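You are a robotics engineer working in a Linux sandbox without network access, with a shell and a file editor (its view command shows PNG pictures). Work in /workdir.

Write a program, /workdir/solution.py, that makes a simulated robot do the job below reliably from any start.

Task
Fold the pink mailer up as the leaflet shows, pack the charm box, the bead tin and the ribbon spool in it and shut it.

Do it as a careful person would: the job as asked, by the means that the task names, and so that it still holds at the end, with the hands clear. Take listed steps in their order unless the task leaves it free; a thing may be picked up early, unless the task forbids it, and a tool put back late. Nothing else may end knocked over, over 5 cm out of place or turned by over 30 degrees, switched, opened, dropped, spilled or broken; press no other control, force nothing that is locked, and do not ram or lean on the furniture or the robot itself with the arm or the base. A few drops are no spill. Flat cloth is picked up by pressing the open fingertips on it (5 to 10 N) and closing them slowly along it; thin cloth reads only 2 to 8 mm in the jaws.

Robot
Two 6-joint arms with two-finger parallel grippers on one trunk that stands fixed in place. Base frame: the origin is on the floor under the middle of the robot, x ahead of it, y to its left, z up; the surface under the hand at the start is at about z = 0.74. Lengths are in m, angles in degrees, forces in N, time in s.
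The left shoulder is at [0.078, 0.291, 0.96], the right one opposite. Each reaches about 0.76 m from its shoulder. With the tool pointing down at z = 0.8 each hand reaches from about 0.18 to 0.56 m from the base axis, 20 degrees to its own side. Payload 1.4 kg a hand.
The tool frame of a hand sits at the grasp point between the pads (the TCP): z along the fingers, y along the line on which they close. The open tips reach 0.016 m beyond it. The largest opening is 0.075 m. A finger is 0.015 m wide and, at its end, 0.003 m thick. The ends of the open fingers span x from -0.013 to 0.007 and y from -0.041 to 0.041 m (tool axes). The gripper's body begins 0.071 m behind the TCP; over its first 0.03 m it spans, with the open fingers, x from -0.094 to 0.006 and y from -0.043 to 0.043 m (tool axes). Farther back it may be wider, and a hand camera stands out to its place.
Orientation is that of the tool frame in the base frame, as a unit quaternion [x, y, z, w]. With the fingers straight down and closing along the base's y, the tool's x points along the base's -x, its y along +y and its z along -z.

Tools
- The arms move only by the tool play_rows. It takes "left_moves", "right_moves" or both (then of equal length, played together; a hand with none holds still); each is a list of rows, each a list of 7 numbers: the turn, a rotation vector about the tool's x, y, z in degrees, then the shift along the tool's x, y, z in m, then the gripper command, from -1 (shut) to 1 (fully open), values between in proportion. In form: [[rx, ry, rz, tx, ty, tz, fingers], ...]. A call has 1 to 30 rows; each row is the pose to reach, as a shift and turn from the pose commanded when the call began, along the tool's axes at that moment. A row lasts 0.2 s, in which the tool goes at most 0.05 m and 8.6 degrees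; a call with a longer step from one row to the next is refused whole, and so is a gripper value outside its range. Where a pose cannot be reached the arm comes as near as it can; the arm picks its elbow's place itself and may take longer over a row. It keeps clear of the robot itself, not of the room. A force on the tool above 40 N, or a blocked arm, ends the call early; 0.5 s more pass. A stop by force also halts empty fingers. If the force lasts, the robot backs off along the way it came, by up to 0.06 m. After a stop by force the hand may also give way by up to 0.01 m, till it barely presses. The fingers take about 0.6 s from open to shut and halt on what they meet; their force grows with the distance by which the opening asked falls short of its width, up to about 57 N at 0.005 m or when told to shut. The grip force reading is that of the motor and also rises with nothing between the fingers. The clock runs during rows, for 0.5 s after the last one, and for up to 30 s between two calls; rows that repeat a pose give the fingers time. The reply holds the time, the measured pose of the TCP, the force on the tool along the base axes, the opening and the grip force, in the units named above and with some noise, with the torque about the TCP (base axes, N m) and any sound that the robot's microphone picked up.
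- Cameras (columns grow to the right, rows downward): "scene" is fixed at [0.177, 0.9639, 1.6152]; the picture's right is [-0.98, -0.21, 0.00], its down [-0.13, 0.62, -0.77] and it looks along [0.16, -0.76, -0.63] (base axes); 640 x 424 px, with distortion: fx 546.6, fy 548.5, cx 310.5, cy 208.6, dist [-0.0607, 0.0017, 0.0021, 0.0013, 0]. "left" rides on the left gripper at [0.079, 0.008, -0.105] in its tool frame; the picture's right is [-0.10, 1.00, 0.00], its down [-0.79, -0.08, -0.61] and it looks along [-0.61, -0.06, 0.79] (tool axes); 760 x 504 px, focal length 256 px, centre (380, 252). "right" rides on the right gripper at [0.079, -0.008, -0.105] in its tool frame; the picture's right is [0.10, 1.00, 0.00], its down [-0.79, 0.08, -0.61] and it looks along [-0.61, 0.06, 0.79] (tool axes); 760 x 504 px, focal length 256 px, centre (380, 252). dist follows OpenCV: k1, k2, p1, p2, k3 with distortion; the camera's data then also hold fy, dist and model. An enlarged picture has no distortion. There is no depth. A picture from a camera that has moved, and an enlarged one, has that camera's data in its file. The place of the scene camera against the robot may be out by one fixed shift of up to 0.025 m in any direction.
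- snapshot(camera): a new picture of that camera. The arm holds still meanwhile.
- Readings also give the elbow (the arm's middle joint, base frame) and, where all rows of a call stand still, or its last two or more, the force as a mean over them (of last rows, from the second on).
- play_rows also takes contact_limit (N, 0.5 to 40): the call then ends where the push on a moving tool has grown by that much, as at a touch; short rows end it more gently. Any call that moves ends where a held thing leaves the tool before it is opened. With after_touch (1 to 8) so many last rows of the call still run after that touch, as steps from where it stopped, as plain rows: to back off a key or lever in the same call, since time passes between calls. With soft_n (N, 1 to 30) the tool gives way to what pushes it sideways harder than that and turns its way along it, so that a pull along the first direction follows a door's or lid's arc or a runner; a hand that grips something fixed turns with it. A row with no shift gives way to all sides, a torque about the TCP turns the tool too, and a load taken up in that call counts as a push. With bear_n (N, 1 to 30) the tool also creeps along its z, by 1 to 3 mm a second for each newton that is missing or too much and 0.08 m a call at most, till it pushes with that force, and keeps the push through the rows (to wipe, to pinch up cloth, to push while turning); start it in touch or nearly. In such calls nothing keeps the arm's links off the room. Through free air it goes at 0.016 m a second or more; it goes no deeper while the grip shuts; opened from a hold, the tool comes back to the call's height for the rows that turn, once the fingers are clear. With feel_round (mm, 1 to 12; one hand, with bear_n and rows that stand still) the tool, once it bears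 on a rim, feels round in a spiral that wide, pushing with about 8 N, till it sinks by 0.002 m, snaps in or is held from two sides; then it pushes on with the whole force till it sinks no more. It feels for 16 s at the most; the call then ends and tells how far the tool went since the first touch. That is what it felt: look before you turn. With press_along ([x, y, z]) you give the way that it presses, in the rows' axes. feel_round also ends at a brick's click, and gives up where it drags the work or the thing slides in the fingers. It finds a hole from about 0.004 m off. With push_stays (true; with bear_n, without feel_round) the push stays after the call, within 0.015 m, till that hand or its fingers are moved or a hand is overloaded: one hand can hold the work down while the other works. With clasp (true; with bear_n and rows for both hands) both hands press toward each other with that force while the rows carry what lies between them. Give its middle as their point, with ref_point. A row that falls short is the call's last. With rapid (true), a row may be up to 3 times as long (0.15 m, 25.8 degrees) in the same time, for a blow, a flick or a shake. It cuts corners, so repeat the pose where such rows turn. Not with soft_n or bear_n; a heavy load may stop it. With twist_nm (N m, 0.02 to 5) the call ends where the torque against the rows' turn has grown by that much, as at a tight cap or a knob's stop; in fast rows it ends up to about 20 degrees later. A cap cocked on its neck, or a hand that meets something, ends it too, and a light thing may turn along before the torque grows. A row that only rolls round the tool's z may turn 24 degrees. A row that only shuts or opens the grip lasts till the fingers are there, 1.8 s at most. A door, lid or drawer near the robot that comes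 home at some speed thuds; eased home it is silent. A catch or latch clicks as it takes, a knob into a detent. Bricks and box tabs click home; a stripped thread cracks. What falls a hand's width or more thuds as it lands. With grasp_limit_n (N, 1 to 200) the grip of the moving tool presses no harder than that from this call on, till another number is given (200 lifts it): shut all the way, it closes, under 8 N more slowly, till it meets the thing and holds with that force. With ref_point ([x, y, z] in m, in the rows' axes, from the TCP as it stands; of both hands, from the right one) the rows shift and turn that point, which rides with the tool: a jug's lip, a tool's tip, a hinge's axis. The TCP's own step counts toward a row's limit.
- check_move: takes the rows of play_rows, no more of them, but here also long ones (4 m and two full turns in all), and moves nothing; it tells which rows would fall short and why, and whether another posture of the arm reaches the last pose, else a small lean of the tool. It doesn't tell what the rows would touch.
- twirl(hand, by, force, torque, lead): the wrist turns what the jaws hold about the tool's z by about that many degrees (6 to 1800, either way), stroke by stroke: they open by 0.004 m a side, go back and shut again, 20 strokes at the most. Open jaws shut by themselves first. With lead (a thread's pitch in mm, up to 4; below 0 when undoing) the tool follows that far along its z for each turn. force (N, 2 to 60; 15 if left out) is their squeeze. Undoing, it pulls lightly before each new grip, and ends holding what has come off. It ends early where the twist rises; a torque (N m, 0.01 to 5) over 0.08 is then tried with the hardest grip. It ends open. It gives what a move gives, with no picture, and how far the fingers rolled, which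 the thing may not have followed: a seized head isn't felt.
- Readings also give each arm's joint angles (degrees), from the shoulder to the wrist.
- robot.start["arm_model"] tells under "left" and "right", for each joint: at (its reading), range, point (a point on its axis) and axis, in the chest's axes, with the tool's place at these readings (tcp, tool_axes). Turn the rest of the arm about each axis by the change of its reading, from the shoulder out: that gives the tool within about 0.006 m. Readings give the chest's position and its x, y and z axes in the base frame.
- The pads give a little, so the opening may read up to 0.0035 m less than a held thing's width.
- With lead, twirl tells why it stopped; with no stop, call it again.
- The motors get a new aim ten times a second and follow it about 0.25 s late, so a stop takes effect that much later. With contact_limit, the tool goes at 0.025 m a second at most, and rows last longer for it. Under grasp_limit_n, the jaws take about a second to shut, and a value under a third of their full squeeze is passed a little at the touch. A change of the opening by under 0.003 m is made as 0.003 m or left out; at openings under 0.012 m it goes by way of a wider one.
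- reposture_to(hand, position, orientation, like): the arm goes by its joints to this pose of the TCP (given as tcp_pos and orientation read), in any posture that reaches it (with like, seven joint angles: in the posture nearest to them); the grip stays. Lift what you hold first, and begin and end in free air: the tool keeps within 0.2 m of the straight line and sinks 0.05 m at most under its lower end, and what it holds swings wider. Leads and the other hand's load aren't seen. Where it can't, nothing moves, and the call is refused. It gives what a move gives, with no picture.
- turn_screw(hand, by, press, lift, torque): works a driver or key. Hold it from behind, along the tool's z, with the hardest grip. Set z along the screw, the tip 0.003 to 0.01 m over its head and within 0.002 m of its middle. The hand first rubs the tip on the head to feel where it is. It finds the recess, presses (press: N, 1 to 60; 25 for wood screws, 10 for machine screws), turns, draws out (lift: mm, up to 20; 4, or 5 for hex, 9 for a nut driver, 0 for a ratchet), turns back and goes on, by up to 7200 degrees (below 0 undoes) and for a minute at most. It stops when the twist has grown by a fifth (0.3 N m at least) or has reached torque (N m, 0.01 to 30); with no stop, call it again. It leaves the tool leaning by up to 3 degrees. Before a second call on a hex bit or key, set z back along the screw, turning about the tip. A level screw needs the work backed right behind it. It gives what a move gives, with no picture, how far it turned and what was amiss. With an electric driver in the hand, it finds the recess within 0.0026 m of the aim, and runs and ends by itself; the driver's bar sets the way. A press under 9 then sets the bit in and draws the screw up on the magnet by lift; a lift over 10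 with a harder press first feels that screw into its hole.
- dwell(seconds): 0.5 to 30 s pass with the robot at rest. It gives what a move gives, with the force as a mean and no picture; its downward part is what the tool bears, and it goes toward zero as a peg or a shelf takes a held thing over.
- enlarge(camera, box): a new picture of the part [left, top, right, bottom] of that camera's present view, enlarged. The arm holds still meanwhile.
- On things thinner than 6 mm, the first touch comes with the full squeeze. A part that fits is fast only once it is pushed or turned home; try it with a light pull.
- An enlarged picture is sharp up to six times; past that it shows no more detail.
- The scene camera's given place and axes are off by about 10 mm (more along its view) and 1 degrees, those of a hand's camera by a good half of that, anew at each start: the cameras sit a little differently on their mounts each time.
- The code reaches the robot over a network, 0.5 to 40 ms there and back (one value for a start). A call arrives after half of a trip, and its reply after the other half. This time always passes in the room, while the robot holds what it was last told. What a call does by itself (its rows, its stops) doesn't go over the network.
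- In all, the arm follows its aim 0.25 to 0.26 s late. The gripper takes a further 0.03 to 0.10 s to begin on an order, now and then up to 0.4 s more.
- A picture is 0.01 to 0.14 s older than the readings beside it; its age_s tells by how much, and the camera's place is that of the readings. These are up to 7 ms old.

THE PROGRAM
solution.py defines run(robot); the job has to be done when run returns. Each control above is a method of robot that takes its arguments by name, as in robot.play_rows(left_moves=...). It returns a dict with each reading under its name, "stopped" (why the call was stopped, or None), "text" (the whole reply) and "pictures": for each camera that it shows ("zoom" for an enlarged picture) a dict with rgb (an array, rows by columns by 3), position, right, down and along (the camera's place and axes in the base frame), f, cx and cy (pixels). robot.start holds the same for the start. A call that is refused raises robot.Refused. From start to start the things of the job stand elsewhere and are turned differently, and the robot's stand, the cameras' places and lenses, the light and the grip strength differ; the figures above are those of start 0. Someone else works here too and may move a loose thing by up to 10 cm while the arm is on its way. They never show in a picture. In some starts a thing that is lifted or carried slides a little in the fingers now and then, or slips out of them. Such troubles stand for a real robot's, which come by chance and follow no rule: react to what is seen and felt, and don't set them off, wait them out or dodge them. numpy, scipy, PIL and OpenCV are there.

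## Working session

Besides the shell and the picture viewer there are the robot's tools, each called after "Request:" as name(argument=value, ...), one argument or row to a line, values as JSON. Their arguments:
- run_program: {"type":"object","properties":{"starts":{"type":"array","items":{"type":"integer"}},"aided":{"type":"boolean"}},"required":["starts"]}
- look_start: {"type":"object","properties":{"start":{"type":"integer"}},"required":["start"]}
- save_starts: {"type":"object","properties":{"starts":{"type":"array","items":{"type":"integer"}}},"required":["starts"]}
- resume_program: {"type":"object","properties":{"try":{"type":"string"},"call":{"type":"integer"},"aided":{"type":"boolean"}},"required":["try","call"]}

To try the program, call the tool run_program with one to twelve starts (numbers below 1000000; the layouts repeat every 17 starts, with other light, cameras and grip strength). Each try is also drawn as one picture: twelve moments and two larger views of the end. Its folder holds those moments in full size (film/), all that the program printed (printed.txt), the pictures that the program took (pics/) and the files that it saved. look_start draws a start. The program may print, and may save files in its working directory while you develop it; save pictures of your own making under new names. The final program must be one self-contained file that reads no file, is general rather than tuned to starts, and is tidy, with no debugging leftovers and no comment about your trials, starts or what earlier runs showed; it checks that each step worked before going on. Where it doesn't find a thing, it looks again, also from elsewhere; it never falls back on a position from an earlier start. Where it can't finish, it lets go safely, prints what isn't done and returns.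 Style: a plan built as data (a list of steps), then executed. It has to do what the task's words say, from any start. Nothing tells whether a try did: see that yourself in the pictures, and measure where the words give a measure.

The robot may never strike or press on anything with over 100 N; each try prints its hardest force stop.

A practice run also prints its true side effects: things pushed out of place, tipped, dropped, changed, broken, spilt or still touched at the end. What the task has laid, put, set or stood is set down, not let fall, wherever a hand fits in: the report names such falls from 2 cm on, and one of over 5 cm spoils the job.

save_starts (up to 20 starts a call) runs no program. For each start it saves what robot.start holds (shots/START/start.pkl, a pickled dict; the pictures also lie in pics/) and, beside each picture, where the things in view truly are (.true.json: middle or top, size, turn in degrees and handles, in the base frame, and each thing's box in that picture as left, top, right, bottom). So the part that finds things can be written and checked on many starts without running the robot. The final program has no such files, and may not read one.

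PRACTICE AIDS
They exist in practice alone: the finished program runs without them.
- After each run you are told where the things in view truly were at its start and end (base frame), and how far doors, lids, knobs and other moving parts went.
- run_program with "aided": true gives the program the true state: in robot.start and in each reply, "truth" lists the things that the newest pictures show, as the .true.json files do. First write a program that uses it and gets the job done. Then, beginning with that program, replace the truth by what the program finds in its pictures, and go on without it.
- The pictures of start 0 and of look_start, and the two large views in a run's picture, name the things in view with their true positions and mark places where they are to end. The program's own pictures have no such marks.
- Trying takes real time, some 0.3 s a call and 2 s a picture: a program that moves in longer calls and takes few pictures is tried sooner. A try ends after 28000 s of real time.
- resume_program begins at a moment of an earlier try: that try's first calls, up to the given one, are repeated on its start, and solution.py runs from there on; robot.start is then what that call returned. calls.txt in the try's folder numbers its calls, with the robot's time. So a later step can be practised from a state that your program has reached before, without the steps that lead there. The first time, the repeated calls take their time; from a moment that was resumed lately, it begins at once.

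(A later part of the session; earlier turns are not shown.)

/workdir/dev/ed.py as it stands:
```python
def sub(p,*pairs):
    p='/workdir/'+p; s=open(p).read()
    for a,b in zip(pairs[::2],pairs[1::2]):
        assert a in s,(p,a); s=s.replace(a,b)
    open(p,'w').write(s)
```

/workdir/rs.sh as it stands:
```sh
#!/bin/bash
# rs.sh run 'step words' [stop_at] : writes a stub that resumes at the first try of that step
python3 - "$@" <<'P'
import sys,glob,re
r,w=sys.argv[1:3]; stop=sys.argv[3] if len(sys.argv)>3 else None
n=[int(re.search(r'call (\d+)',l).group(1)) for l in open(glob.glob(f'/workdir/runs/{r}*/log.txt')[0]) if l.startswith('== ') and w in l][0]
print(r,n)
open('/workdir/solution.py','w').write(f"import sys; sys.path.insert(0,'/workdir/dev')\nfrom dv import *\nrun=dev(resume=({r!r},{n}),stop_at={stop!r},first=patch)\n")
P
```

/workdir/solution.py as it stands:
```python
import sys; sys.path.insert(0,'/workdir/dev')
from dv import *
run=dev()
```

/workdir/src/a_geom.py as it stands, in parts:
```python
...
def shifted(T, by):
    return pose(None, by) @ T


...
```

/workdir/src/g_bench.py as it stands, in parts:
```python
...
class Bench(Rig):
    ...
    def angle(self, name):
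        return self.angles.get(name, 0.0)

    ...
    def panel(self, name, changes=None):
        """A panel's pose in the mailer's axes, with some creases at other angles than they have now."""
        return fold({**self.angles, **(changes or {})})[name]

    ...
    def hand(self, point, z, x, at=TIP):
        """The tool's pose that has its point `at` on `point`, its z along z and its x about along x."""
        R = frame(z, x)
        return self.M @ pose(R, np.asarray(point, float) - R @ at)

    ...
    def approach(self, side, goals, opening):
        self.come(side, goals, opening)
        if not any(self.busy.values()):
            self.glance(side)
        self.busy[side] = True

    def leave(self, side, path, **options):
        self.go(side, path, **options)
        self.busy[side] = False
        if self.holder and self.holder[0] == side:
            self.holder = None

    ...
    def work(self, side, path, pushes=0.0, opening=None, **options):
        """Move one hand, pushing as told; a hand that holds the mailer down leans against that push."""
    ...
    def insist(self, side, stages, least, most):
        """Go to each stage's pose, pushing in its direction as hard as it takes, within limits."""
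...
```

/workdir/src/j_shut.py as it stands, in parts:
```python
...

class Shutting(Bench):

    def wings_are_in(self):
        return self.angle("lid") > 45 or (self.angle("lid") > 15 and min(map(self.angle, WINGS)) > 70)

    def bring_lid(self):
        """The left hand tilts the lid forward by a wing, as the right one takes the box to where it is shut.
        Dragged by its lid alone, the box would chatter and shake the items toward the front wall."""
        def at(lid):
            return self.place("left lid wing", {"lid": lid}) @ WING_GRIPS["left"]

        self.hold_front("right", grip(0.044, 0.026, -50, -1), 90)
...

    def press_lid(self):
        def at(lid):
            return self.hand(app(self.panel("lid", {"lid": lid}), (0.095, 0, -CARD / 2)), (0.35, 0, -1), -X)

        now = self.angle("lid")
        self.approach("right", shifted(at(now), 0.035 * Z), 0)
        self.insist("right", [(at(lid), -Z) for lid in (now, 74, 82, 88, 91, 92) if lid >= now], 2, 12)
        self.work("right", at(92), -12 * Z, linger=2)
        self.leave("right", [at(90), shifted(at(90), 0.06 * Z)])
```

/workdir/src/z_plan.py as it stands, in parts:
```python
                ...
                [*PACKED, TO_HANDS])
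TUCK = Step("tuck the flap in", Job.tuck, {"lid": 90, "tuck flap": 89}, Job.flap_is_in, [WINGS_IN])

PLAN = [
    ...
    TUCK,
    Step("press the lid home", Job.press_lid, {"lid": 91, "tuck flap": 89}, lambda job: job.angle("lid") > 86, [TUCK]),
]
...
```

```bash
cd /workdir; cat src/i_pack.py src/f_items.py
```

```text
# ---------------------------------------------------------------- packing

LEANS = range(-12, 48, 3)
# The items go in a row across the box, clear of the lid's wings: where each lands, and whereto it then slides.
ROW = {"charm box": (0.05, 0.05), "bead tin": (-0.006, 0.002), "ribbon spool": (-0.055, -0.049)}


class Packing(Bench):

    def __init__(self, robot):
        super().__init__(robot)
        self.places = {}    # the poses of the items that were last seen outside the box
        self.stowed = {}    # the places of the others, in the box's axes
        self.end = None     # the side at which the row begins: 1 left, -1 right
        self.load = None    # the item in the left hand, and the hand's poses since it took it

    def inside(self, place):
        return (np.abs(app(inv(self.M), place[:3, 3])[:2]) < (0.055, 0.083)).all()

    def is_packed(self, name):
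        if name not in self.stowed or self.end is None:
            return False
        ahead, aside, _ = self.stowed[name]
        return abs(ahead) < 0.02 and abs(aside) + ITEMS[name].length / 2 < 0.0795 and self.end * aside > ROW[name][1] - 0.007

    def spot(self, picture, name, around, reach):
        """The item's pose on the tray, in the box or on the table, or None."""
        around = shifted(on_table(*around[:2, 3], heading(around)), TRAY_FLOOR * Z)
        place = find_item(picture, Shape(self.M, self.angles), name, around, reach)
        if place is not None:
            on_tray = (np.abs(app(inv(self.tray), place[:3, 3])[:2]) < TRAY_HALF + 0.01).all()
            sight = app(place, ITEM_HEIGHT * Z) - picture.pose[:3, 3]
            place = shifted(place, sight / sight[2] * ((CARD if self.inside(place) else TRAY_FLOOR * on_tray) - TRAY_FLOOR))
            self.forget(name)
            if self.inside(place):
                self.stowed[name] = app(inv(self.M), place[:3, 3])
            else:
                self.places[name] = place
        return place

    def forget(self, name):
        self.places.pop(name, None)
        self.stowed.pop(name, None)

    def over_tray(self, ahead, aside):
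        """A pose of the left hand from which its camera faces a point that far from the middle of the tray."""
        offsets = product((0.12 + ahead, 0.2 + ahead, 0.05 + ahead), (0.08, 0.16, 0), (0.36, 0.3))
        return self.viewpoint("left", self.tray[:3, 3] + (ahead, aside, 0), offsets)

    def over_box(self):
        """A pose of the left hand from which its camera sees the box's floor, as steeply as the arm allows."""
        arm = self.arms["left"]
        cameras = [self.in_box(0.079 + 0.22 * sin(lean - 3), 0.24) @ downward((0, 0, 0), 0, lean) for lean in (0, 6, 12, 18, 24)]
        return max((C @ pose(None, -arm.mount[:3, 3]) for C in cameras), key=lambda T: min(arm.room(T), 8))

    def look_for(self, name):
        """The item's pose, from above the tray or the box, or else from other sides."""
        views = [self.over_tray(*where) for where in ((0.04, -0.03), (0.16, 0), (-0.06, -0.05))] + [self.lookout("left")]
        views.insert(0 if name in self.stowed else 1, self.over_box())
        middle = between(self.tray, self.M, 0.3)
        for T in views:
            if not self.manages("get a view", partial(self.travel, opening=0.075, linger=1), "left", T):
                continue
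            picture = self.look("left")
            found = {other: self.spot(picture, other, middle, 0.33) for other in ITEMS if not self.is_packed(other)}
            if found[name] is not None:
                return found[name]
        raise Trouble(f"the {name} is not to be seen")

    def facing(self, name, place):
        """The item's pose with its x along the row, or away from the left shoulder and clear of the lid, as its shape allows."""
        away = bearing(place[:3, 3] - self.arms["left"].points[0])
        away = np.interp(app(inv(self.M), place[:3, 3])[0], (0.1, 0.18), (heading(self.M) + 10, away))
        turn = ((heading(self.M) - 90 if self.near_box(place) else away) - heading(place) + 180) % 360 - 180
        return place @ pose(rot(Z, turn if ITEMS[name].round else 180 * round(turn / 180)))

    def near_box(self, place):
        return (np.abs(app(inv(self.M), place[:3, 3])[:2]) < (0.08, 0.165)).all()

    def in_box(self, aside, height=0.0):
        return self.M @ pose(rot(Z, -90), (-0.001, aside, CARD + height))

    def ease(self, lean, places):
        """How well the left arm reaches these places with the hand at this lean."""
        rooms = [self.arms["left"].room(shifted(P, height * Z) @ item_grip(lean)) for P in places for height in (0, 0.05)]
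        return min(*rooms, 25) - 0.1 * abs(lean - 19)

    def best_way(self, name, place):
        """The hand's lean, and the end at which the row begins or else a stop on the tray from which the item can go on."""
        now = [app(inv(self.M), place[:3, 3])[1]] * int(self.inside(place))
        ways = [(self.ease(lean, [place, shifted(place, 0.03 * Z), self.in_box(end * ROW[name][0])]), lean, end)
                for end in ([self.end] if any(map(self.is_packed, ITEMS)) else [1, -1])
                for lean in LEANS if all(hand_fits(lean, aside) for aside in [end * ROW[name][0], *now])]
        ease, lean, end = max(ways, default=(0, 0, 0))
        if ease > 3:
            return lean, end, None
        stops = [self.facing(name, self.tray @ pose(None, (x, 0, TRAY_FLOOR))) for x in (0, -0.045, 0.045, -0.09, 0.09)]
        stop = max(stops, key=lambda P: min([0.06] + [apart(P, other)[0] for n, other in self.places.items() if n != name]))
        ease, lean = max((self.ease(lean, [place, stop]), lean) for lean in LEANS if all(hand_fits(lean, aside) for aside in now))
        self.demand(ease > 0, f"the {name} is out of reach")
        return lean, self.end, stop

    def pack(self, name):
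        """Hover over the item until it is seen to lie still, take it, and put it in the box or nearer to it.
        The right hand watches the box from afar."""
        self.travel("right", downward((0.31, self.M[1, 3] - 0.36, 0.96), pitch=15, roll=20))
        place = self.facing(name, self.look_for(name))
        for _ in range(4):
            lean, self.end, stop = self.best_way(name, place)
            G, inside = item_grip(lean), self.inside(place)
            hover = shifted(place @ G, (0.085 if self.near_box(place) else 0.05) * Z)
            self.travel("left", self.over_box() if inside else hover, opening=0.075, linger=1)
            before, place = place, self.spot(self.look("left"), name, place, 0.12)
            self.demand(place is not None, f"the {name} is no longer there")
            place = self.facing(name, place)
            if self.is_packed(name):
                return
            if apart(before, place)[0] < 0.008:
                break
        if inside:
            self.travel("left", hover, opening=ITEMS[name].width + 0.008)
        self.take(name, place @ G)
        if stop is not None:
            self.bear([shifted(T @ G, (0.075 if inside else 0.035) * Z) for T in (place, stop)])
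            self.set_down(stop @ G, 0.05)
            return
        if not inside:
            gate = self.off(self.in_box(max(0.2, app(inv(self.M), place[:3, 3])[1] - 0.02), 0.075) @ G, -0.02 * X)
            level = shifted(place @ G, 0.075 * Z)
            self.bear([level, pose(between(level, gate, 0.5)[:3, :3], gate[:3, 3]), gate])
            self.glance("right")
        self.put_in(name, G, 0.03 if inside else 0.078)

    def take(self, name, T):
        self.busy["left"] = True
        self.home_in("left", shifted(T, 0.025 * Z), step=0.02)
        self.go("left", shifted(self.arms["left"].aim, -0.025 * Z), step=0.02, linger=1)
        self.fingers("left", 0, grasp_limit_n=15)
        self.call("dwell", seconds=0.7)
        self.demand(abs(self.width("left") - ITEMS[name].width + 0.001) < 0.005, f"the hand has missed the {name}")
        self.load = name, [T]
        self.forget(name)
        self.go("left", shifted(T, 0.03 * Z), carrying=True)

    def holds(self):
        return self.load is not None and self.width("left") > ITEMS[self.load[0]].width - 0.008

    def bear(self, poses):
        self.travel("left", poses, carrying=True, linger=1)
        self.load[1].extend(poses)
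        self.demand(self.holds(), f"the {self.load[0]} has slipped out")

    def put_in(self, name, G, height):
        """Over the wall, see how the item sits in the fingers; land it beside the others, slide it up to them and look."""
        landing, slot = self.end * np.array(ROW[name])
        self.bear([self.in_box(0.6 * landing, height) @ G])
        expected = self.arms["left"].pose @ inv(G)
        held = find_item(self.look("left"), Shape(self.M, self.angles), name, expected, 0.015)
        if held is not None:
            G = shifted(G, -app(inv(expected), held[:3, 3]) * X)
        self.go("left", [self.in_box(landing, h) @ G for h in (min(height, 0.05), 0.025)], step=0.02, carrying=True)
        self.go("left", self.in_box(landing, 0.004) @ G, step=0.01, carrying=True)
        self.home_in("left", self.in_box(slot, 0.004) @ G, step=0.01, carrying=True)
        self.set_down(shifted(self.arms["left"].aim, -0.004 * Z), 0.085)
        self.travel("left", self.over_box(), linger=1)
        picture = self.look("left")
        self.estimate([picture], {})
        for other in [name, *filter(self.is_packed, ITEMS)]:
            self.spot(picture, other, self.in_box(0), 0.07)

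    def set_down(self, T, height):
        """Set the load down with the hand at this pose, and lift the hand off it to that height."""
        self.go("left", [shifted(T, 0.004 * Z), T], [0 * Z, -0.4 * Z], step=0.01, linger=1, carrying=True)
        self.go("left", self.arms["left"].pose)
        self.fingers("left", ITEMS[self.load[0]].width + 0.006)
        self.load = None
        self.leave("left", [back(T, rise / -T[2, 2]) for rise in (0.025, height)], step=0.025)

    def put_back(self):
        way = self.load[1]
        self.go("left", [*way[:0:-1], shifted(way[0], 0.04 * Z)])
        self.set_down(way[0], 0.085)

    def stand_off(self):
        if self.holds():
            self.manages(f"put the {self.load[0]} back", self.put_back)
        self.load = None
        super().stand_off()


def item_grip(lean):
    R = downward((0, 0, 0), 0, lean)[:3, :3]
    return pose(R, 0.007 * Z - R @ TIP)


def hand_fits(lean, aside):
    """Whether the fingers, which widen toward their backs, and the camera keep clear of both side walls."""
    return (-0.021 - aside) / 0.0016 <= lean <= np.interp(aside, (-0.045, -0.02, 0, 0.05), (24, 40, 42, 15))


# ---------------------------------------------------------------- the tray and what is to be packed

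TRAY_HALF, TRAY_FLOOR, ITEM_HEIGHT = np.array([0.145, 0.06]), 0.004, 0.017

# An item is gripped across its width. Its colour is told by its red and blue against its green, and by how much print
# it bears; it counts as found where a match scores at least so much.
Item = namedtuple("Item", "length width round hole least colour")
ITEMS = {"charm box": Item(0.044, 0.056, False, 0, 0.6,
                           lambda red, green, blue, print_: (red + blue > 0.09) & (blue > 0) & (print_ > 0.015)),
         "bead tin": Item(0.048, 0.048, True, 0, 0.75,
                          lambda red, green, blue, print_: (abs(red) < 0.2) & (blue > -0.1) & (green > -1)),
         "ribbon spool": Item(0.05, 0.05, True, 0.016, 0.7,
                              lambda red, green, blue, print_: red < -0.25)}


def rectangle(half_x, half_y):
    return np.array([(-half_x, -half_y), (half_x, -half_y), (half_x, half_y), (-half_x, half_y)])


def find_tray(pictures):
    """The tray is dark brown, on a pale table."""
    def vote(picture):
        red, green, blue = np.moveaxis(picture.shade, 2, 0)
        return ((green < -0.62) & (red > green + 0.07) & (red > blue + 0.08)) * 1.0 - picture.pale()

    return match_outline(pictures, vote, rectangle(*TRAY_HALF), range(-90, 90, 3))


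def edge_field(image, least):
    """At each pixel the doubled direction of the edge there, as a vector of a length up to 1."""
    dx, dy = (cv2.Sobel(np.atleast_3d(image).astype(np.float32), cv2.CV_32F, *d).reshape(*image.shape[:2], -1) / 8 for d in ((1, 0), (0, 1)))
    return np.dstack([(dx * dx - dy * dy).sum(2), 2 * (dx * dy).sum(2)]) / ((dx * dx + dy * dy).sum(2, keepdims=True) + least ** 2)


def item_pattern(item, yaw, cell):
    """What the edge field and the colour vote of the item's top look like, weighted so that a perfect match makes 1."""
    grid = np.arange(-round(0.04 / cell), round(0.04 / cell) + 1) * cell
    x, y = np.tensordot(rot(Z, -yaw)[:2, :2], np.meshgrid(grid, grid), 1)
    beyond = np.hypot(x, y) - item.width / 2 if item.round else np.maximum(abs(x) - item.length / 2, abs(y) - item.width / 2)
    rim, inside = np.exp(-(beyond / max(cell, 0.001)) ** 2), (beyond < -0.002) & (np.hypot(x, y) >= item.hole)
    return np.dstack([0.6 * edge_field(beyond, 1e-6) * (rim / rim.sum())[..., None], 0.4 * inside / inside.sum()]).astype(np.float32)


def in_sight(picture, shape, T, steps):
    """Where on this grid in the plane z = 0 of the pose T the mailer does not stand in the camera's way."""
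    grid = np.stack(np.meshgrid(steps[::4], steps[::4], [0]), -1)[:, :, 0]
    gaps = shape.first_hit(picture.pose[:3, 3], app(T, grid).reshape(-1, 3))[1].reshape(grid.shape[:2])
    return np.kron(gaps > 0, np.ones((4, 4)))[:len(steps), :len(steps)]


def match_item(picture, shape, item, around, reach, cell, yaws):
    """The pose, within reach of the pose `around` and at its height, at which the item's top fits best, and how well."""
    steps = np.arange(-round((reach + 0.04) / cell), round((reach + 0.04) / cell) + 1) * cell
    top = shifted(around, ITEM_HEIGHT * Z)
    shade = cv2.GaussianBlur(picture.from_above(picture.shade + 9, top, steps, steps), (0, 0), 0.0007 / cell) - 9
    green = shade[..., 1]
    print_ = cv2.GaussianBlur(abs(green - cv2.GaussianBlur(green, (0, 0), 0.002 / cell)), (0, 0), 0.004 / cell)
    vote = item.colour(shade[..., 0] - green, green, shade[..., 2] - green, print_) * 2.0 - 1
    shown = (green > -4) * in_sight(picture, shape, top, steps)
    field = (np.dstack([edge_field(shade, 25 * cell), vote]) * shown[..., None]).astype(np.float32)
    best, margin = (-1, None), round(0.04 / cell)
    for yaw in [0] if item.round else yaws:
        _, score, _, (i, j) = cv2.minMaxLoc(cv2.matchTemplate(field, item_pattern(item, yaw, cell), cv2.TM_CCORR))
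        if score > best[0]:
            best = score, around @ pose(rot(Z, yaw), (steps[i + margin], steps[j + margin], 0))
    return best[::-1]


def find_item(picture, shape, name, around, reach):
    """The pose of the middle of the item's bottom, or None. The shape is that of the mailer."""
    place, _ = match_item(picture, shape, ITEMS[name], around, reach, 0.0015, range(-90, 90, 6))
    place, score = match_item(picture, shape, ITEMS[name], place, 0.004, 0.0005, range(-5, 6))
    return place if score > ITEMS[name].least else None
```

```bash
cd /workdir; cp -r src old/src_099; python3 - <<'P'
import sys; sys.path.insert(0,'dev')
from ed import sub
sub('src/j_shut.py','''class Shutting(Bench):

''','''class Shutting(Bench):
    pressed_home = False

''','''    def press_lid(self):
        def at(lid):
            return self.hand(app(self.panel("lid", {"lid": lid}), (0.095, 0, -CARD / 2)), (0.35, 0, -1), -X)

        now = self.angle("lid")
        self.approach("right", shifted(at(now), 0.035 * Z), 0)
        self.insist("right", [(at(lid), -Z) for lid in (now, 74, 82, 88, 91, 92) if lid >= now], 2, 12)
        self.work("right", at(92), -12 * Z, linger=2)
        self.leave("right", [at(90), shifted(at(90), 0.06 * Z)])
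''','''    def press_lid(self):
        """Press on the lid near its flap. It is home if the fingertips get down to the level of the walls' tops."""
        def at(lid):
            return self.hand(app(self.panel("lid", {"lid": lid}), (0.088, 0, -CARD / 2)), (0.2, 0, -1), -X)

        now, force = min(self.angle("lid"), 86), 8 + 4 * self.attempt
        self.approach("right", shifted(at(now), 0.035 * Z), 0)
        self.insist("right", [(at(lid), -Z) for lid in (now, 80, 86, 91) if lid >= now], 2, force)
        self.work("right", at(91), -force * Z, step=0.015, linger=3)
        self.pressed_home = self.lag("right", -Z) < 0.001
        self.leave("right", [at(90), shifted(at(90), 0.06 * Z)])
''')
sub('src/z_plan.py','''lambda job: job.angle("lid") > 86, [TUCK]),''','''
         lambda job: job.pressed_home and job.angle("lid") > 86, [TUCK]),''','''"tuck flap": 89}, 
''','''"tuck flap": 89},
''')
P
./rs.sh 099_start59 'tuck the flap'
```

```text
099_start59 827
```

Request:
resume_program(
  try="099_start59",
  call=827,
  aided=true,
)

```text
start 59: the program ran to its end; ended at 868 s after 107 calls; force stops 0; side effects: none; picture: runs/100_start59/film.png
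truly, at the start (base frame, m): pink mailer middle [0.428, -0.105, 0.741], turned -65.0 degrees; charm box middle [0.355, 0.253, 0.752], turned -90.0 degrees; pink mailer inside top [0.432, -0.103, 0.743], turned -65.0 degrees; bead tin middle [0.445, 0.246, 0.752], turned -104.0 degrees; ribbon spool middle [0.535, 0.24, 0.752], turned -79.0 degrees; pink mailer left front ear middle [0.298, -0.038, 0.741], turned to -0.0 degrees (shut 90.0, open 0.0); pink mailer front wall middle [0.347, -0.144, 0.741], turned to 0.0 degrees (shut 90.0, open 0.0); pink mailer left outer wall middle [0.375, 0.008, 0.741], turned to -0.0 degrees (shut 90.0, open 0.0); pink mailer left wall top middle [0.36, 0.039, 0.741], turned to 0.0 degrees (shut 90.0, open 0.0); pink mailer left inner wall middle [0.346, 0.07, 0.741], turned to 0.0 degrees (shut 90.0, open 0.0); pink mailer left back ear middle [0.46, 0.038, 0.741], turned to 0.0 degrees (shut 90.0, open 0.0); order tray middle [0.445, 0.246, 0.744], turned -94.0 degrees; pink mailer right front ear middle [0.397, -0.248, 0.741], turned to -0.0 degrees (shut 90.0, open 0.0); pink mailer back wall middle [0.511, -0.066, 0.741], turned to -0.0 degrees (shut 90.0, open 0.0); pink mailer right outer wall middle [0.482, -0.218, 0.741], turned to -0.0 degrees (shut 90.0, open 0.0); pink mailer left lid wing middle [0.546, 0.067, 0.741], turned to 0.0 degrees (shut 90.0, open 0.0)
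truly, at the end (base frame, m): pink mailer middle [0.47, -0.084, 0.741], turned -100.0 degrees; bead tin middle [0.472, -0.079, 0.752], turned 158.0 degrees; ribbon spool middle [0.464, -0.128, 0.751], turned -180.0 degrees; pink mailer right wall top middle [0.455, -0.173, 0.805], turned to 81.7 degrees (shut 90.0, open 0.0); pink mailer left wall top middle [0.486, 0.005, 0.804], turned to 94.7 degrees (shut 90.0, open 0.0); pink mailer left front ear middle [0.453, 0.011, 0.772], turned to 89.5 degrees (shut 90.0, open 0.0); pink mailer left lid wing middle [0.485, -0.003, 0.779], turned to 88.3 degrees (shut 90.0, open 0.0); pink mailer right lid wing middle [0.456, -0.165, 0.779], turned to 89.0 degrees (shut 90.0, open 0.0); pink mailer left outer wall middle [0.486, 0.008, 0.773], turned to 89.6 degrees (shut 90.0, open 0.0); pink mailer right outer wall middle [0.454, -0.176, 0.773], turned to 89.6 degrees (shut 90.0, open 0.0); pink mailer right inner wall middle [0.455, -0.169, 0.774], turned to 97.6 degrees (shut 90.0, open 0.0); pink mailer left inner wall middle [0.485, 0.002, 0.773], turned to 85.4 degrees (shut 90.0, open 0.0); pink mailer right front ear middle [0.422, -0.167, 0.772], turned to 89.5 degrees (shut 90.0, open 0.0); pink mailer lid middle [0.47, -0.084, 0.802], turned to 91.1 degrees (shut 90.0, open 0.0); pink mailer front wall middle [0.412, -0.074, 0.773], turned to 89.2 degrees (shut 90.0, open 0.0); pink mailer tuck flap middle [0.415, -0.074, 0.772], turned to 88.5 degrees (shut 90.0, open 0.0)
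truly, parts that move: pink mailer left front ear turns from 90 (shut) to 0 (open) degrees: -0 at the start, -23.2 to 171.3 on the way, 89.5 at the end; pink mailer front wall turns from 90 (shut) to 0 (open) degrees: 0 at the start, -0.6 to 146.4 on the way, 89.2 at the end; pink mailer left outer wall turns from 90 (shut) to 0 (open) degrees: -0 at the start, -0 to 90.7 on the way, 89.6 at the end; pink mailer left wall top turns from 90 (shut) to 0 (open) degrees: 0 at the start, 0 to 99 on the way, 94.7 at the end; pink mailer left inner wall turns from 90 (shut) to 0 (open) degrees: 0 at the start, 0 to 100.4 on the way, 85.4 at the end; pink mailer left back ear turns from 90 (shut) to 0 (open) degrees: 0 at the start, -23.5 to 172 on the way, 89.5 at the end; pink mailer right front ear turns from 90 (shut) to 0 (open) degrees: -0 at the start, -23.2 to 172 on the way, 89.5 at the end; pink mailer back wall turns from 90 (shut) to 0 (open) degrees: -0 at the start, -0 to 146.3 on the way, 91.2 at the end
The mailer is folded, packed and shut.
```

```bash
cd /workdir; tail -16 runs/100_start59/log.txt | sed 's/ t0 / /; s/  */ /g' | cut -c1-150; cat solution.py
```

```text
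903 tuck:113 r[-35 29 70] e[1 1 6] f[-0.9 -0.3 -4.8] w49.9 |-3,-4,-1 LID=77 TF=106
905 tuck:113 r[-35 29 70] e[-4 1 2] f[-1.4 -0 -3.9] w56.0 |-4,-4,-1 FW=89 TF=99
907 tuck:113 r[-37 30 71] e[-6 0 -1] f[-1.2 0.3 -3.9] w62.1 |-4,-4,-1 LID=81
909 tuck:113 r[-37 29 65] e[-6 0 0] f[-1.4 0 -2.3] w62.1 |-4,-4,-1 LID=88 TF=92
911 tuck:115 r[-38 29 61] e[-5 1 4] f[-1 0.5 -10.1] w62.1 |-4,-4,-1 LID=91 TF=88
913 tuck:116 r[-41 30 118] e[-2 -1 2] f[-0.3 0.2 0.1] w62.1 |-4,-4,-1 
 seen (0.469,-0.092,-10.7) LID=93 TF=82 q0.99 2s ERR -1.5,2.0,-0.0 LWT=-14 LIW=14 TF=-6
== press the lid home #1 call 917 t=852
919 press_lid:127 r[-27 -1 106] e[-2 1 2] f[-0.1 0.1 0] w0.0 l[-265 380 215] e[1 -1 -1] f[0.1 -0.5 -1.3] w0.0 |2,-2,0 
922 press_lid:128 r[-31 -3 65] e[2 3 7] f[-0.1 -0.3 1.3] w0.0 |2,-2,0 
924 press_lid:128 r[-31 -3 65] e[2 3 7] f[-0.1 -0.3 1.4] w0.0 |2,-2,0 
926 press_lid:128 r[-31 -3 62] e[2 3 3] f[0.2 0.2 -0.8] w0.0 |2,-2,0 
928 press_lid:129 r[-31 -4 60] e[2 4 4] f[0.1 0.2 -10.1] w0.0 |2,-2,0 
930 press_lid:131 r[-29 -2 125] e[0 2 1] f[-0.1 0.1 0.5] w0.0 |2,-2,0 
 seen (0.470,-0.092,-10.6) LID=93 TF=82 q0.98 1s ERR -1.2,1.5,0.1 LWT=-14 LIW=14 TF=-6
The mailer is folded, packed and shut.
import sys; sys.path.insert(0,'/workdir/dev')
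from dv import *
run=dev(resume=('099_start59',827),stop_at=None,first=patch)
```

```bash
cd /workdir; cat src/c_vision.py src/d_blank.py src/e_track.py
```

```text
# ---------------------------------------------------------------- pictures

class Picture:
    def __init__(self, data):
        self.rgb = np.asarray(data["rgb"])
        self.pose = pose(frame(data["along"], data["right"]), data["position"])
        self.focal = np.array([data["f"], data.get("fy", data["f"])])
        self.centre = np.array([data["cx"], data["cy"]])
        self.distortion = data.get("dist")
        smooth = cv2.GaussianBlur(self.rgb.astype(np.float32), (0, 0), 0.7)
        self.light = smooth.mean(2)
        self.colour = smooth / self.white(smooth)
        self.shade = np.log(self.colour + 0.02)
        self.pinkness = self.colour @ np.float32([1, -2, 1])

    def white(self, smooth):
        """The colour of the table top, which is the commonest pale thing."""
        pixels = smooth[::4, ::4].reshape(-1, 3) + 1
        pale = pixels[(np.abs(np.log(pixels[:, 0] / pixels[:, 1]) - 0.05) < 0.15) & (pixels[:, 1] > 90)]
        if len(pale) < 200:
            return np.array([200.0, 190.0, 172.0], np.float32)
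        return np.median(pale[pale[:, 1] >= np.median(pale[:, 1])], axis=0)

    def card(self):
        """From 1 where it is pink to -1 where it is not; 0 where it is dark, as the robot's hands are."""
        vote = np.clip((self.shade @ np.float32([1, -2, 1]) - 0.18) / 0.07, -1, 1)
        return np.where((vote < 0) & (self.shade[..., 1] < -0.75) | (self.shade[..., 0] < -1.7), 0, vote)

    def pale(self):
        red, green, blue = np.moveaxis(self.shade, 2, 0)
        return (np.abs(red - green) < 0.12) & (np.abs(blue - green) < 0.2) & (green > -0.6)

    def project(self, points, camera=None):
        """Pixels of points; those behind the camera come out far off the picture."""
        local = app(inv(self.pose if camera is None else camera), points)
        x, y = np.moveaxis(local[..., :2] / np.maximum(local[..., 2:], 1e-4), -1, 0)
        if self.distortion is not None:
            k1, k2, p1, p2, k3 = self.distortion
            r = np.minimum(x * x + y * y, 1.0)
            scale = 1 + r * (k1 + r * (k2 + r * k3))
            x, y = x * scale + 2 * p1 * x * y + p2 * (r + 2 * x * x), y * scale + 2 * p2 * x * y + p1 * (r + 2 * y * y)
        return self.centre + self.focal * np.stack([x, y], -1)

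    def points(self, pixels, depth, aside=0.0):
        """The points at this depth behind pixels of a picture without distortion, shifted aside along its axes."""
        return app(self.pose, np.c_[(pixels - self.centre) / self.focal * depth + aside, depth])

    def from_above(self, image, T, xs, ys):
        """The image spread over the grid xs, ys of the plane z = 0 of the pose T; zero outside the view."""
        grid = np.stack([*np.meshgrid(xs, ys), np.zeros((len(ys), len(xs)))], -1)
        pixels = np.clip(self.project(app(T, grid)), -50, 5000).astype(np.float32)
        return cv2.remap(image.astype(np.float32), pixels, None, cv2.INTER_LINEAR)


def find_fingertips(pictures):
    """Directions to both fingertips in the camera's axes, from enlarged pictures with different backgrounds."""
    light = np.max([p.light / np.percentile(p.light, 70) for p in pictures], axis=0)
    dark = light < (np.percentile(light, 5) + np.percentile(light, 50)) / 2
    count, labels, stats, _ = cv2.connectedComponentsWithStats(dark.astype(np.uint8))
    fingers = sorted(range(1, count), key=lambda i: -stats[i, cv2.CC_STAT_AREA])[:2]
    if len(fingers) < 2 or min(stats[fingers, cv2.CC_STAT_AREA]) < 1500:
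        raise Trouble("a hand's camera does not show its fingertips")
    focal, centre, tips = pictures[0].focal, pictures[0].centre, []
    for finger in fingers:
        rows, columns = np.nonzero(labels == finger)
        tip = np.array([columns[rows < rows.min() + 0.006 * focal[0]].mean(), rows.min()])
        tips.append((tip - centre) / focal)
    return np.array(sorted(tips, key=lambda tip: tip[0]))


def edge_marks(corners, spacing=0.004):
    """Points along the sides of a closed outline, and the direction of the side at each."""
    points, directions = [], []
    for a, b in zip(corners, np.roll(corners, -1, axis=0)):
        length = np.linalg.norm(b - a)
        if length >= 0.005:
            count = max(1, int((length - 0.003) / spacing))
            along = 0.0015 + (np.arange(count) + 0.5) / count * (length - 0.003)
            points += [a + (b - a) * t / length for t in along]
            directions += [(b - a) / length] * count
    return np.array(points), np.array(directions)


def across_edges(picture, points, directions, outward, camera=None):
    """The pixels of edge points, and the outward normal of the edge at each."""
    pixels = picture.project(points, camera)
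    tangent = picture.project(points + 1e-4 * directions, camera) - pixels
    normals = tangent[:, ::-1] * (-1, 1) / (np.linalg.norm(tangent, axis=1, keepdims=True) + 1e-12)
    return pixels, normals * np.sign(((picture.project(points + 1e-4 * outward, camera) - pixels) * normals).sum(1, keepdims=True))


def profiles(image, pixels, normals, offsets):
    """The image's values at these offsets along each normal; not a number outside the picture."""
    return map_coordinates(image, np.moveaxis(pixels[:, None] + normals[:, None] * offsets[:, None], -1, 0)[::-1], order=1, cval=np.nan)


def summit(rows):
    """For each row: the index of its highest value, between the samples, and that value."""
    rows = np.nan_to_num(rows, nan=-1.0)
    index, best = np.arange(len(rows)), rows[:, 1:-1].argmax(1) + 1
    before, peak, after = (rows[index, best + k] for k in (-1, 0, 1))
    return best + np.clip(0.5 * (before - after) / np.minimum(before - 2 * peak + after, -1e-6), -1, 1), peak


def pink_ends(picture, pixels, normals, reach):
    """Search along each normal for the end of the pink against something light: whether it is found, and how far out."""
    pinkness = profiles(picture.pinkness, pixels, normals, np.arange(-reach - 2, reach + 2.1, 0.5))
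    index, drop = summit(pinkness[:, :-6] - pinkness[:, 6:])
    offsets = 0.5 * index - reach - 0.5
    behind = profiles(picture.colour[..., 1], pixels + normals * offsets[:, None], normals, np.array([4.0]))[:, 0]
    return (drop > 0.1) & (behind > 0.45), offsets


# ---------------------------------------------------------------- the flat blank

HALF_OUTLINE = np.array([
    (-110, 0), (-111.5, 5.4), (-115.3, 9.3), (-120.8, 10.8), (-120.8, 90), (-118.7, 90), (-116.8, 118.5), (-103, 143.4),
    (-65.4, 143.4), (-61.4, 139), (-59.8, 139), (-59.8, 156.3), (-55.9, 156.3), (-52.8, 222.3), (52.8, 222.3),
    (55.9, 156.3), (59.8, 156.3), (59.8, 139), (61.4, 139), (65.4, 143.4), (103, 143.4), (116.8, 118.5), (118.7, 90),
    (120.8, 90), (122.5, 82), (127.2, 96.8), (137.6, 110.4), (153.2, 123.5), (171.4, 134.7), (209.4, 134.7),
    (227.6, 82.3), (234.8, 82.3), (234.8, 76.8), (272.2, 76.6), (280.8, 73.3), (288.3, 65.6), (291, 56.8), (291, 0)]) / 1000
OUTLINE = np.vstack([HALF_OUTLINE, (HALF_OUTLINE * (1, -1))[-2:0:-1]])
RIM = edge_marks(np.c_[OUTLINE, np.full(len(OUTLINE), CARD)])


def match_outline(pictures, vote, outline, yaws):
    """The pose on the table at which the outline best encloses the votes for it, and how well it does (up to 1)."""
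    cell = 0.005
    xs, ys = np.arange(-0.2, 1.1, cell), np.arange(-0.9, 0.8, cell)
    votes = np.clip(sum(p.from_above(vote(p), on_table(0, 0, 0), xs, ys) for p in pictures), -1, 1)
    half, best = int(np.linalg.norm(outline, axis=1).max() / cell) + 8, (-1, None)
    for yaw in yaws:
        shape = np.zeros((2 * half + 1, 2 * half + 1), np.float32)
        cv2.fillPoly(shape, [np.round(outline @ rot(Z, yaw)[:2, :2].T / cell + half).astype(np.int32)], 1)
        pattern = 2 * shape - cv2.dilate(shape, np.ones((13, 13)))
        _, score, _, (i, j) = cv2.minMaxLoc(cv2.matchTemplate(votes, pattern, cv2.TM_CCORR) / np.abs(pattern).sum())
        if score > best[0]:
            best = score, on_table(xs[i + half], ys[j + half], yaw)
    return best[1], best[0]


def find_blank(pictures):
    return match_outline(pictures, Picture.card, OUTLINE, range(-180, 180, 3))


def fit_flat(picture, mailer):
    """The camera's pose in the axes of the flat blank, from its outline; None if that is not seen well."""
    points, directions = RIM
    outward, camera = np.cross(Z, directions), inv(mailer) @ picture.pose
    for reach in (45, 45, 35, 25, 18, 12, 6, 4, 3):
        pixels, normals = across_edges(picture, points, directions, outward, camera)
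        found, offsets = pink_ends(picture, pixels, normals, reach)
        edges = pixels + normals * offsets[:, None]

        def misses(v):
            across = ((picture.project(points[found], camera @ nudge(v)) - edges[found]) * normals[found]).sum(1)
            return np.r_[across, v * (0.5, 0.5, 0.5, 0.03, 0.03, 0.03)]

        fit = least_squares(misses, np.zeros(6), loss="cauchy", f_scale=reach / 5, x_scale=(1, 1, 1, 4, 4, 4), max_nfev=25)
        camera = camera @ nudge(fit.x)
    return camera if (np.abs(fit.fun[:-6]) < 0.7).sum() > 120 else None


# ---------------------------------------------------------------- calibration

TIP_BOX = [260, 150, 500, 290]
TIP_OPENING = 0.06
TIP_MARKS = np.array([(0.004, side * (TIP_OPENING / 2 + 0.0015), 0.016) for side in (-1, 1)])


def rim_in_view(camera, mailer):
    """How many points of the blank's rim a hand's camera should see, past its gripper and the robot's plate."""
    points = app(mailer, RIM[0])
    local = app(inv(camera), points[points[:, 0] > 0.19])
    x, y = local[:, :2].T / np.maximum(local[:, 2], 1e-4)
    return ((np.abs(x) < 1.45) & (np.abs(y) < 0.95) & ((y < 0.1) | (np.abs(x) > 0.6))).sum()


def viewing_poses(arm, mailer, count, seed):
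    """Varied poses low over the blank from which the hand's camera sees it, in an order that is short to travel."""
    draw, poses = np.random.default_rng(seed).uniform, []
    for _ in range(4000):
        T = downward(app(mailer, draw((-0.12, -0.2, 0.07), (0.15, 0.2, 0.15))), *draw((-90, -15, -40), (90, 35, 40)))
        camera = T @ arm.mount
        if min(camera[0, 3], app(T, (-0.044, 0, -0.2))[0]) > 0.21 and rim_in_view(camera, mailer) > 165 and arm.room(T) > 10:
            poses.append(T)
        if len(poses) == count:
            break
    ordered = [arm.aim]
    while poses:
        ordered.append(poses.pop(np.argmin([np.dot(apart(ordered[-1], T), (1, 0.004)) for T in poses])))
    return ordered[1:]


def calibrate(rig, side, mailer, count=14):
    """Fit the arm and its camera to views of the flat blank. Returns the blank's pose, as fitted along with them."""
    arm, views, close_ups = rig.arms[side], [], []
    for i, T in enumerate(viewing_poses(arm, mailer, count, rig.attempt)):
        rig.go(side, T, opening=TIP_OPENING, linger=2)
        camera = fit_flat(rig.look(side), mailer)
        if camera is not None:
            views.append((arm.q, arm.trailing, arm.weight(arm.q), camera))
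        if i % 4 == 1:
            close_ups.append(rig.look(side, TIP_BOX))
    if len(views) < count / 2:
        raise Trouble(f"the {side} camera does not see the blank well")
    tips = find_fingertips(close_ups)
    marks = TIP_MARKS + np.outer((-0.5, 0.5), Y) * (rig.width(side) - TIP_OPENING)

    def blank(v):
        return mailer @ nudge((0, 0, v[-3], v[-2], v[-1], 0))

    def misses(v):
        arm.calibrate(v[:-3] * SPREAD)
        rows = []
        for q, trailing, weight, camera in views:
            error = inv(arm.true_pose(q, trailing, weight)) @ blank(v) @ camera @ inv(arm.mount)
            rows += [error[:3, 3] / 0.0007, np.degrees(rotvec(error[:3, :3])) / 0.12]
        local = app(inv(arm.mount), marks)
        rows.append((local[:, :2] / local[:, 2:] - tips).ravel() / 0.001)
        return np.concatenate(rows + [v[:-3], v[-3:] * ((0.1, 0.01, 0.01) if side == "right" else (10, 5, 5))])

    fit = least_squares(misses, np.r_[arm.values / SPREAD, 0, 0, 0], method="lm", max_nfev=300)
    fit = least_squares(misses, fit.x, loss="soft_l1", f_scale=1.5, max_nfev=8)
    arm.calibrate(fit.x[:-3] * SPREAD)
    if np.mean(fit.fun ** 2) > 9:
        arm.calibrate(0 * SPREAD)
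        raise Trouble("the views of the blank do not agree")
    return blank(fit.x)


def centre_between(arms, mailer):
    """Share out evenly by how much one arm stands ahead of the other. Returns the mailer's pose in the frame so shifted."""
    ahead = np.mean([arm.values[AHEAD] for arm in arms])
    for arm in arms:
        arm.calibrate(arm.values - ahead * np.eye(len(SPREAD))[AHEAD])
    return shifted(mailer, -ahead / 1000 * X)


# ---------------------------------------------------------------- following the mailer as it is folded

NAMES = list(PANELS)
CORNERS = np.array([np.pad(panel.corners, ((0, 8 - len(panel.corners)), (0, 0)), "edge") for panel in PANELS.values()])
INWARD = np.cross(Z, np.roll(CORNERS, -1, axis=1) - CORNERS)
MARKS = [edge_marks(panel.corners, 0.006) for panel in PANELS.values()]
MARK_POINTS, MARK_DIRECTIONS = (np.vstack(part) for part in zip(*MARKS))
MARK_PANELS = np.repeat(range(len(NAMES)), [len(points) for points, _ in MARKS])


def hangs_from(name, crease):
    return name is not None and (name == crease or hangs_from(PANELS[name].parent, crease))


HANGS_FROM = np.array([[hangs_from(name, crease) for crease in NAMES] for name in NAMES])


class Shape:
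    """A state of the mailer. While it is tipped, its back wall lies on the table."""

    def __init__(self, M, angles):
        self.M, self.angles = M, {name: angles.get(name, 0.0) for name in NAMES[1:]}
        self.tipped = angles.get("tipped", 0) > 0
        self.angles["tipped"] = max(self.angles["back wall"], 1e-3) * self.tipped
        self.poses = M @ np.array(list(fold(self.angles).values()))

    def bent(self, changes):
        return Shape(self.M, {**self.angles, **changes})

    def moved(self, x, y, yaw):
        other = copy(self)
        other.M = self.M @ pose(rot(Z, yaw), (x, y, 0))
        other.poses = other.M @ inv(self.M) @ self.poses
        return other

    def first_hit(self, eye, points):
        """For the line of sight through each point: the first panel on it, and how far behind the point that is."""
        turns = self.poses[:, :3, :3]
        eyes, rays = (eye - self.poses[:, None, :3, 3]) @ turns, (points - eye) @ turns
        share = -eyes[..., 2] / (rays[..., 2] + 1e-12)
        sides = (eyes + share[..., None] * rays) @ INWARD.transpose(0, 2, 1) - (CORNERS * INWARD).sum(2)[:, None]
        share = np.where((sides >= 0).all(2) & (share > 0), share, np.inf)
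        return share.argmin(0), (share.min(0) - 1) * np.linalg.norm(points - eye, axis=1)

    def edges(self, picture):
        """The edge points that the camera should see: panel, place, pixel, outward normal, and whether no card is behind."""
        eye, turns, origins = picture.pose[:3, 3], self.poses[MARK_PANELS, :3, :3], self.poses[MARK_PANELS, :3, 3]
        faces = turns[..., 2] * np.sign(((eye - origins) * turns[..., 2]).sum(1, keepdims=True))
        points = np.einsum("nij,nj->ni", turns, MARK_POINTS) + origins + faces * CARD / 2
        directions = np.einsum("nij,nj->ni", turns, MARK_DIRECTIONS)
        outward = np.cross(points - eye, directions)
        outward *= np.sign((outward * np.cross(directions, turns[..., 2])).sum(1, keepdims=True))
        outward /= np.linalg.norm(outward, axis=1, keepdims=True) + 1e-12
        beside, gap = self.first_hit(eye, points + 0.003 * outward)
        level = (np.abs((self.poses[beside, :3, 2] * faces).sum(1)) > 0.85) & (gap < 0.015)
        pixels, normals = across_edges(picture, points, directions, outward)
        shown = ((pixels > 4) & (pixels < np.array(picture.light.shape[::-1]) - 5)).all(1)
        shown &= (self.first_hit(eye, points)[1] > -0.002) & ~level & (gap > -0.004)
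        return MARK_PANELS[shown], points[shown], pixels[shown], normals[shown], np.isinf(gap[shown])

    def twists(self, panels, points):
        """How fast the points move with each of: x and y (mm), the heading and the creases' angles (degrees)."""
        axes, pivots, carried = -self.poses[:, :3, 1], self.poses[:, :3, 3], HANGS_FROM[panels] * 1.0
        axes[0], pivots = Z, np.vstack([self.M[:3, 3], pivots[1:]])
        carried[:, NAMES.index("back wall")] -= self.tipped
        turns = np.cross(axes, points[:, None] - pivots) * carried[..., None] * np.pi / 180
        return np.concatenate([np.broadcast_to(self.M[:3, :2].T / 1000, (len(points), 2, 3)), turns], axis=1)


class View:
    """A picture, made ready to be compared with shapes of the mailer that lie about at M."""

    def __init__(self, picture, M):
        self.picture, self.card = picture, picture.card().astype(np.float32)
        self.small = cv2.resize(self.card, None, fx=0.5, fy=0.5, interpolation=cv2.INTER_AREA)
        self.scale = picture.focal[0] / max(app(inv(picture.pose), app(M, 0.04 * Z))[2], 0.1)   # pixels to the metre

    def cover(self, shape):
        """Square centimetres of pink within the shape's silhouette, less those of other colours."""
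        corners = self.picture.project(CORNERS @ shape.poses[:, :3, :3].transpose(0, 2, 1) + shape.poses[:, None, :3, 3])
        mask = np.zeros(self.small.shape, np.uint8)
        for polygon in np.round(np.clip(corners - 0.5, -4000, 4000) * 4).astype(np.int32):
            cv2.fillConvexPoly(mask, polygon, 1, shift=3)
        return self.small[mask > 0].sum() * (200 / self.scale) ** 2

    def contrast(self, pixels, normals, reach):
        """The change of shade across each normal, at offsets up to reach; none where a dark hand may be in the way."""
        offsets = np.arange(-reach - 1.5, reach + 1.6, 0.5)
        shade = profiles(self.picture.shade[..., 1], pixels, normals, offsets)
        known = profiles(self.card, pixels, normals, np.array([-3.0, 3.0])).any(1)
        return np.abs(shade[:, 4:] - shade[:, :-4]), known

    def support(self, shape):
        """The cover, and the centimetres of the shape's edges that show in the picture less those that do not."""
        _, _, pixels, normals, _ = shape.edges(self.picture)
        contrast, known = self.contrast(pixels, normals, 1)
        return self.cover(shape) + 0.6 * (np.clip(np.nan_to_num(contrast).max(1)[known] / 0.12, 0, 1) - 0.55).sum()

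    def agreement(self, shape, slack):
        """For each point of the silhouette that can be judged, whether the pink ends within the slack of it."""
        _, points, pixels, normals, outer = shape.edges(self.picture)
        depth = app(inv(self.picture.pose), points)[:, 2:]
        inside, outside = profiles(self.card, pixels, normals * self.picture.focal[0] / depth, np.array([-slack, slack]))[outer].T
        within, beyond = (shape.first_hit(self.picture.pose[:3, 3], self.picture.points(pixels, depth, normals * s))[1][outer]
                          for s in (-slack, slack))
        judged = (np.abs(inside) > 0.5) & (np.abs(outside) > 0.5) & np.isfinite(within) & np.isinf(beyond)
        return (inside > outside)[judged] & (inside * outside < 0)[judged]

    def misses(self, shape, reach):
        """How far (mm) the picture's edges lie from the shape's, and how that changes with the shape."""
        panels, points, pixels, normals, outer = shape.edges(self.picture)
        span = max(2, round(reach * self.scale))
        found, offsets = pink_ends(self.picture, pixels, normals, span)
        if reach < 0.006:
            contrast, known = self.contrast(pixels, normals, span)
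            index, peak = summit(contrast)
            found, offsets = np.where(outer, found, known & (peak > 0.08)), np.where(outer, offsets, 0.5 * index - span - 0.5)
        else:
            found &= outer
        slopes = np.stack([((self.picture.project(points + 1e-4 * axis) - pixels) * normals).sum(1) for axis in (X, Y, Z)], 1) / 1e-4
        size = np.linalg.norm(slopes, axis=1) / 1000 + 1e-9
        return (offsets / size)[found], np.einsum("nki,ni->nk", shape.twists(panels, points), slopes / size[:, None])[found]


def refine(views, shape, leeway, reaches):
    """Draw the shape's edges on to those in the pictures. Each of its measures may change by about its leeway,
    and each camera may see it a little off."""
    count, leeway = len(leeway), np.r_[leeway, np.tile((1.5, 1.5, 0.3), len(views))]
    change = np.zeros(len(leeway))
    for reach in reaches:
        parts = [view.misses(shape.moved(*off / (1000, 1000, 1)), reach) for view, off in zip(views, change[count:].reshape(-1, 3))]
        misses, slopes = (np.concatenate(part) for part in zip(*parts))
        slopes = np.c_[slopes, block_diag(*(own[:, :3] for _, own in parts))]
        step, noise = np.zeros(len(leeway)), 1.5 + 300 * reach
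        for _ in range(5):
            weighted = slopes.T / (noise ** 2 + 9 * (misses - slopes @ step) ** 2)
            step = np.linalg.solve(weighted @ slopes + np.diag(leeway ** -2.0), weighted @ misses - change / leeway ** 2)
        change += step
        shape = shape.moved(*step[:3] / (1000, 1000, 1)).bent({n: shape.angles[n] + d for n, d in zip(NAMES[1:], step[3:])})
    return shape


def settle(views, shape, steps):
    """Shift and turn the shape, by ever smaller steps, for as long as it covers more pink."""
    def cover(shape):
        return sum(view.cover(shape) for view in views)

    for step in steps:
        for _ in range(8):
            best = max([shape] + [shape.moved(*way * (step, step, 400 * step)) for way in np.r_[np.eye(3), -np.eye(3)]], key=cover)
            if best is shape:
                break
            shape = best
    return shape


def track(pictures, M, angles, outcome, locked):
    """The mailer's pose and angles, and the share of its silhouette that the pictures bear out.
    It was last at M with these angles; since then the creases in outcome were meant to take the angles given there.
    Locked creases stay as they are."""
    views, meant = [View(picture, M) for picture in pictures], {**angles, **outcome}
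    free = [name for name in NAMES[1:] if name not in locked]
    creases = [name for name in free if name in outcome]
    leeway = np.array([15, 15, 6] + [10 if name in creases else 4 if name in free else 0.01 for name in NAMES[1:]])

    def merit(shape):
        return sum(view.support(shape) for view in views) - 0.1 * sum(abs(shape.angles[n] - meant.get(n, 0)) for n in NAMES[1:])

    def agreement(shape):
        agreed = np.concatenate([view.agreement(shape, 0.006) for view in views])
        return agreed.sum() / (len(agreed) + 2)

    def fitted(shape, creases):
        shape = settle(views, shape, (0.016, 0.008, 0.004))
        for name in creases:
            ends = angles.get(name, 0), meant.get(name, 0)
            shape = max([shape] + [shape.bent({name: a}) for a in np.arange(min(ends) - 20, max(ends) + 32, 4)], key=merit)
        return refine(views, shape, leeway, (0.02, 0.012, 0.008, 0.005, 0.004, 0.003, 0.003))

    starts = [Shape(M, meant), Shape(M, angles)][:1 + bool(outcome)]
    best = max((fitted(shape, creases) for shape in starts), key=merit)
    if agreement(best) < 0.8:
        grid = list(product(*[np.linspace(-0.12, 0.12, 9)] * 2, range(-45, 46, 15)))
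        starts = [max((shape.moved(*way) for way in grid), key=lambda s: sum(view.cover(s) for view in views)) for shape in starts]
        best = max([best] + [fitted(shape, creases) for shape in starts], key=merit)
    if agreement(best) < 0.85:
        best = max(best, fitted(best, free), key=merit)
    return best.M, best.angles, agreement(best)


def in_place(picture, M, angles):
    """Whether the mailer is still at M: it is not if it would cover clearly more pink some way off."""
    view, shape = View(picture, M), Shape(M, angles)
    best = settle([view], shape, (0.016, 0.008, 0.004))
    return view.cover(best) - view.cover(shape) < 6 or np.dot(apart(best.M, M), (1, 0.0015)) < 0.0115
```

```bash
cd /workdir; awk 'length>120{print FILENAME": "FNR": "length}' src/*.py | wc -l; awk 'length>130{print FILENAME": "FNR": "length}' src/*.py | wc -l; awk 'length>140{print FILENAME": "FNR": "length}' src/*.py; python3 -c "import black" ; python3 -c "import pyflakes"; python3 -c "import pycodestyle"; ls pics | head -30; cat dev/ed.py
```

```text
89
23
src/f_items.py: 31: 141
def sub(p,*pairs):
    p='/workdir/'+p; s=open(p).read()
    for a,b in zip(pairs[::2],pairs[1::2]):
        assert a in s,(p,a); s=s.replace(a,b)
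    open(p,'w').write(s)Traceback (most recent call last):
  File "<string>", line 1, in <module>
    import black
ModuleNotFoundError: No module named 'black'
Traceback (most recent call last):
  File "<string>", line 1, in <module>
    import pyflakes
ModuleNotFoundError: No module named 'pyflakes'
Traceback (most recent call last):
  File "<string>", line 1, in <module>
    import pycodestyle
ModuleNotFoundError: No module named 'pycodestyle'
```

```bash
cd /workdir; grep -l "" runs/*/calls.txt | head -3; for f in runs/00[1-3]*/pics; do echo $f; ls $f | head -12; done; ls /tmp/*.png 2>/dev/null | head -20
```

```text
runs/002_start11/calls.txt
runs/003_start11/calls.txt
runs/004_start3/calls.txt
runs/002_start11/pics
000_left.json
000_left.png
000_right.json
000_right.png
000_scene.json
000_scene.png
001_zoom.json
001_zoom.png
002_zoom.json
002_zoom.png
003_zoom.json
003_zoom.png
runs/003_start11/pics
000_left.json
000_left.png
000_right.json
000_right.png
000_scene.json
000_scene.png
009_zoom.json
009_zoom.png
/tmp/a.png
/tmp/b.png
/tmp/o00.png
/tmp/o01.png
/tmp/o02.png
/tmp/o03.png
/tmp/o04.png
/tmp/o05.png
/tmp/o06.png
/tmp/o07.png
/tmp/o08.png
/tmp/o09.png
/tmp/o10.png
/tmp/o11.png
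/tmp/sc0.png
/tmp/sc1.png
```

```bash
cd /workdir; ls runs/002_start11/pics/*.png runs/003_start11/pics/*.png; python3 mont.py 3 420 runs/002_start11/pics/00[1-6]_zoom.png; cat mont.py
```

```text
runs/002_start11/pics/000_left.png
runs/002_start11/pics/000_right.png
runs/002_start11/pics/000_scene.png
runs/002_start11/pics/001_zoom.png
runs/002_start11/pics/002_zoom.png
runs/002_start11/pics/003_zoom.png
runs/002_start11/pics/004_zoom.png
runs/002_start11/pics/005_zoom.png
runs/002_start11/pics/006_zoom.png
runs/002_start11/pics/007_zoom.png
runs/002_start11/pics/008_zoom.png
runs/002_start11/pics/009_zoom.png
runs/002_start11/pics/010_zoom.png
runs/002_start11/pics/011_zoom.png
runs/002_start11/pics/012_zoom.png
runs/002_start11/pics/013_zoom.png
runs/002_start11/pics/014_zoom.png
runs/002_start11/pics/015_right.png
runs/003_start11/pics/000_left.png
runs/003_start11/pics/000_right.png
runs/003_start11/pics/000_scene.png
runs/003_start11/pics/009_zoom.png
import sys,glob
from PIL import Image, ImageDraw
def mont(files,cols,w,out='/tmp/a.png'):
    ims=[Image.open(f).convert('RGB') for f in files]
    h=int(w*ims[0].size[1]/ims[0].size[0]); rows=-(-len(ims)//cols)
    W=Image.new('RGB',(w*cols,h*rows))
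    for j,(im,f) in enumerate(zip(ims,files)):
        im=im.resize((w,h),Image.LANCZOS); ImageDraw.Draw(im).text((3,3),f.split('/')[-1][:-4],fill=(255,255,0)); W.paste(im,((j%cols)*w,(j//cols)*h))
    W.save(out)
if __name__=='__main__':
    cols,w=int(sys.argv[1]),int(sys.argv[2])
    mont(sys.argv[3:],cols,w)
```

```bash
cd /workdir; python3 mont.py 4 320 runs/002_start11/pics/0{01,02,03,04,05,06,07,08,09,10,11,12}_zoom.png
```

```text
(no output)
```

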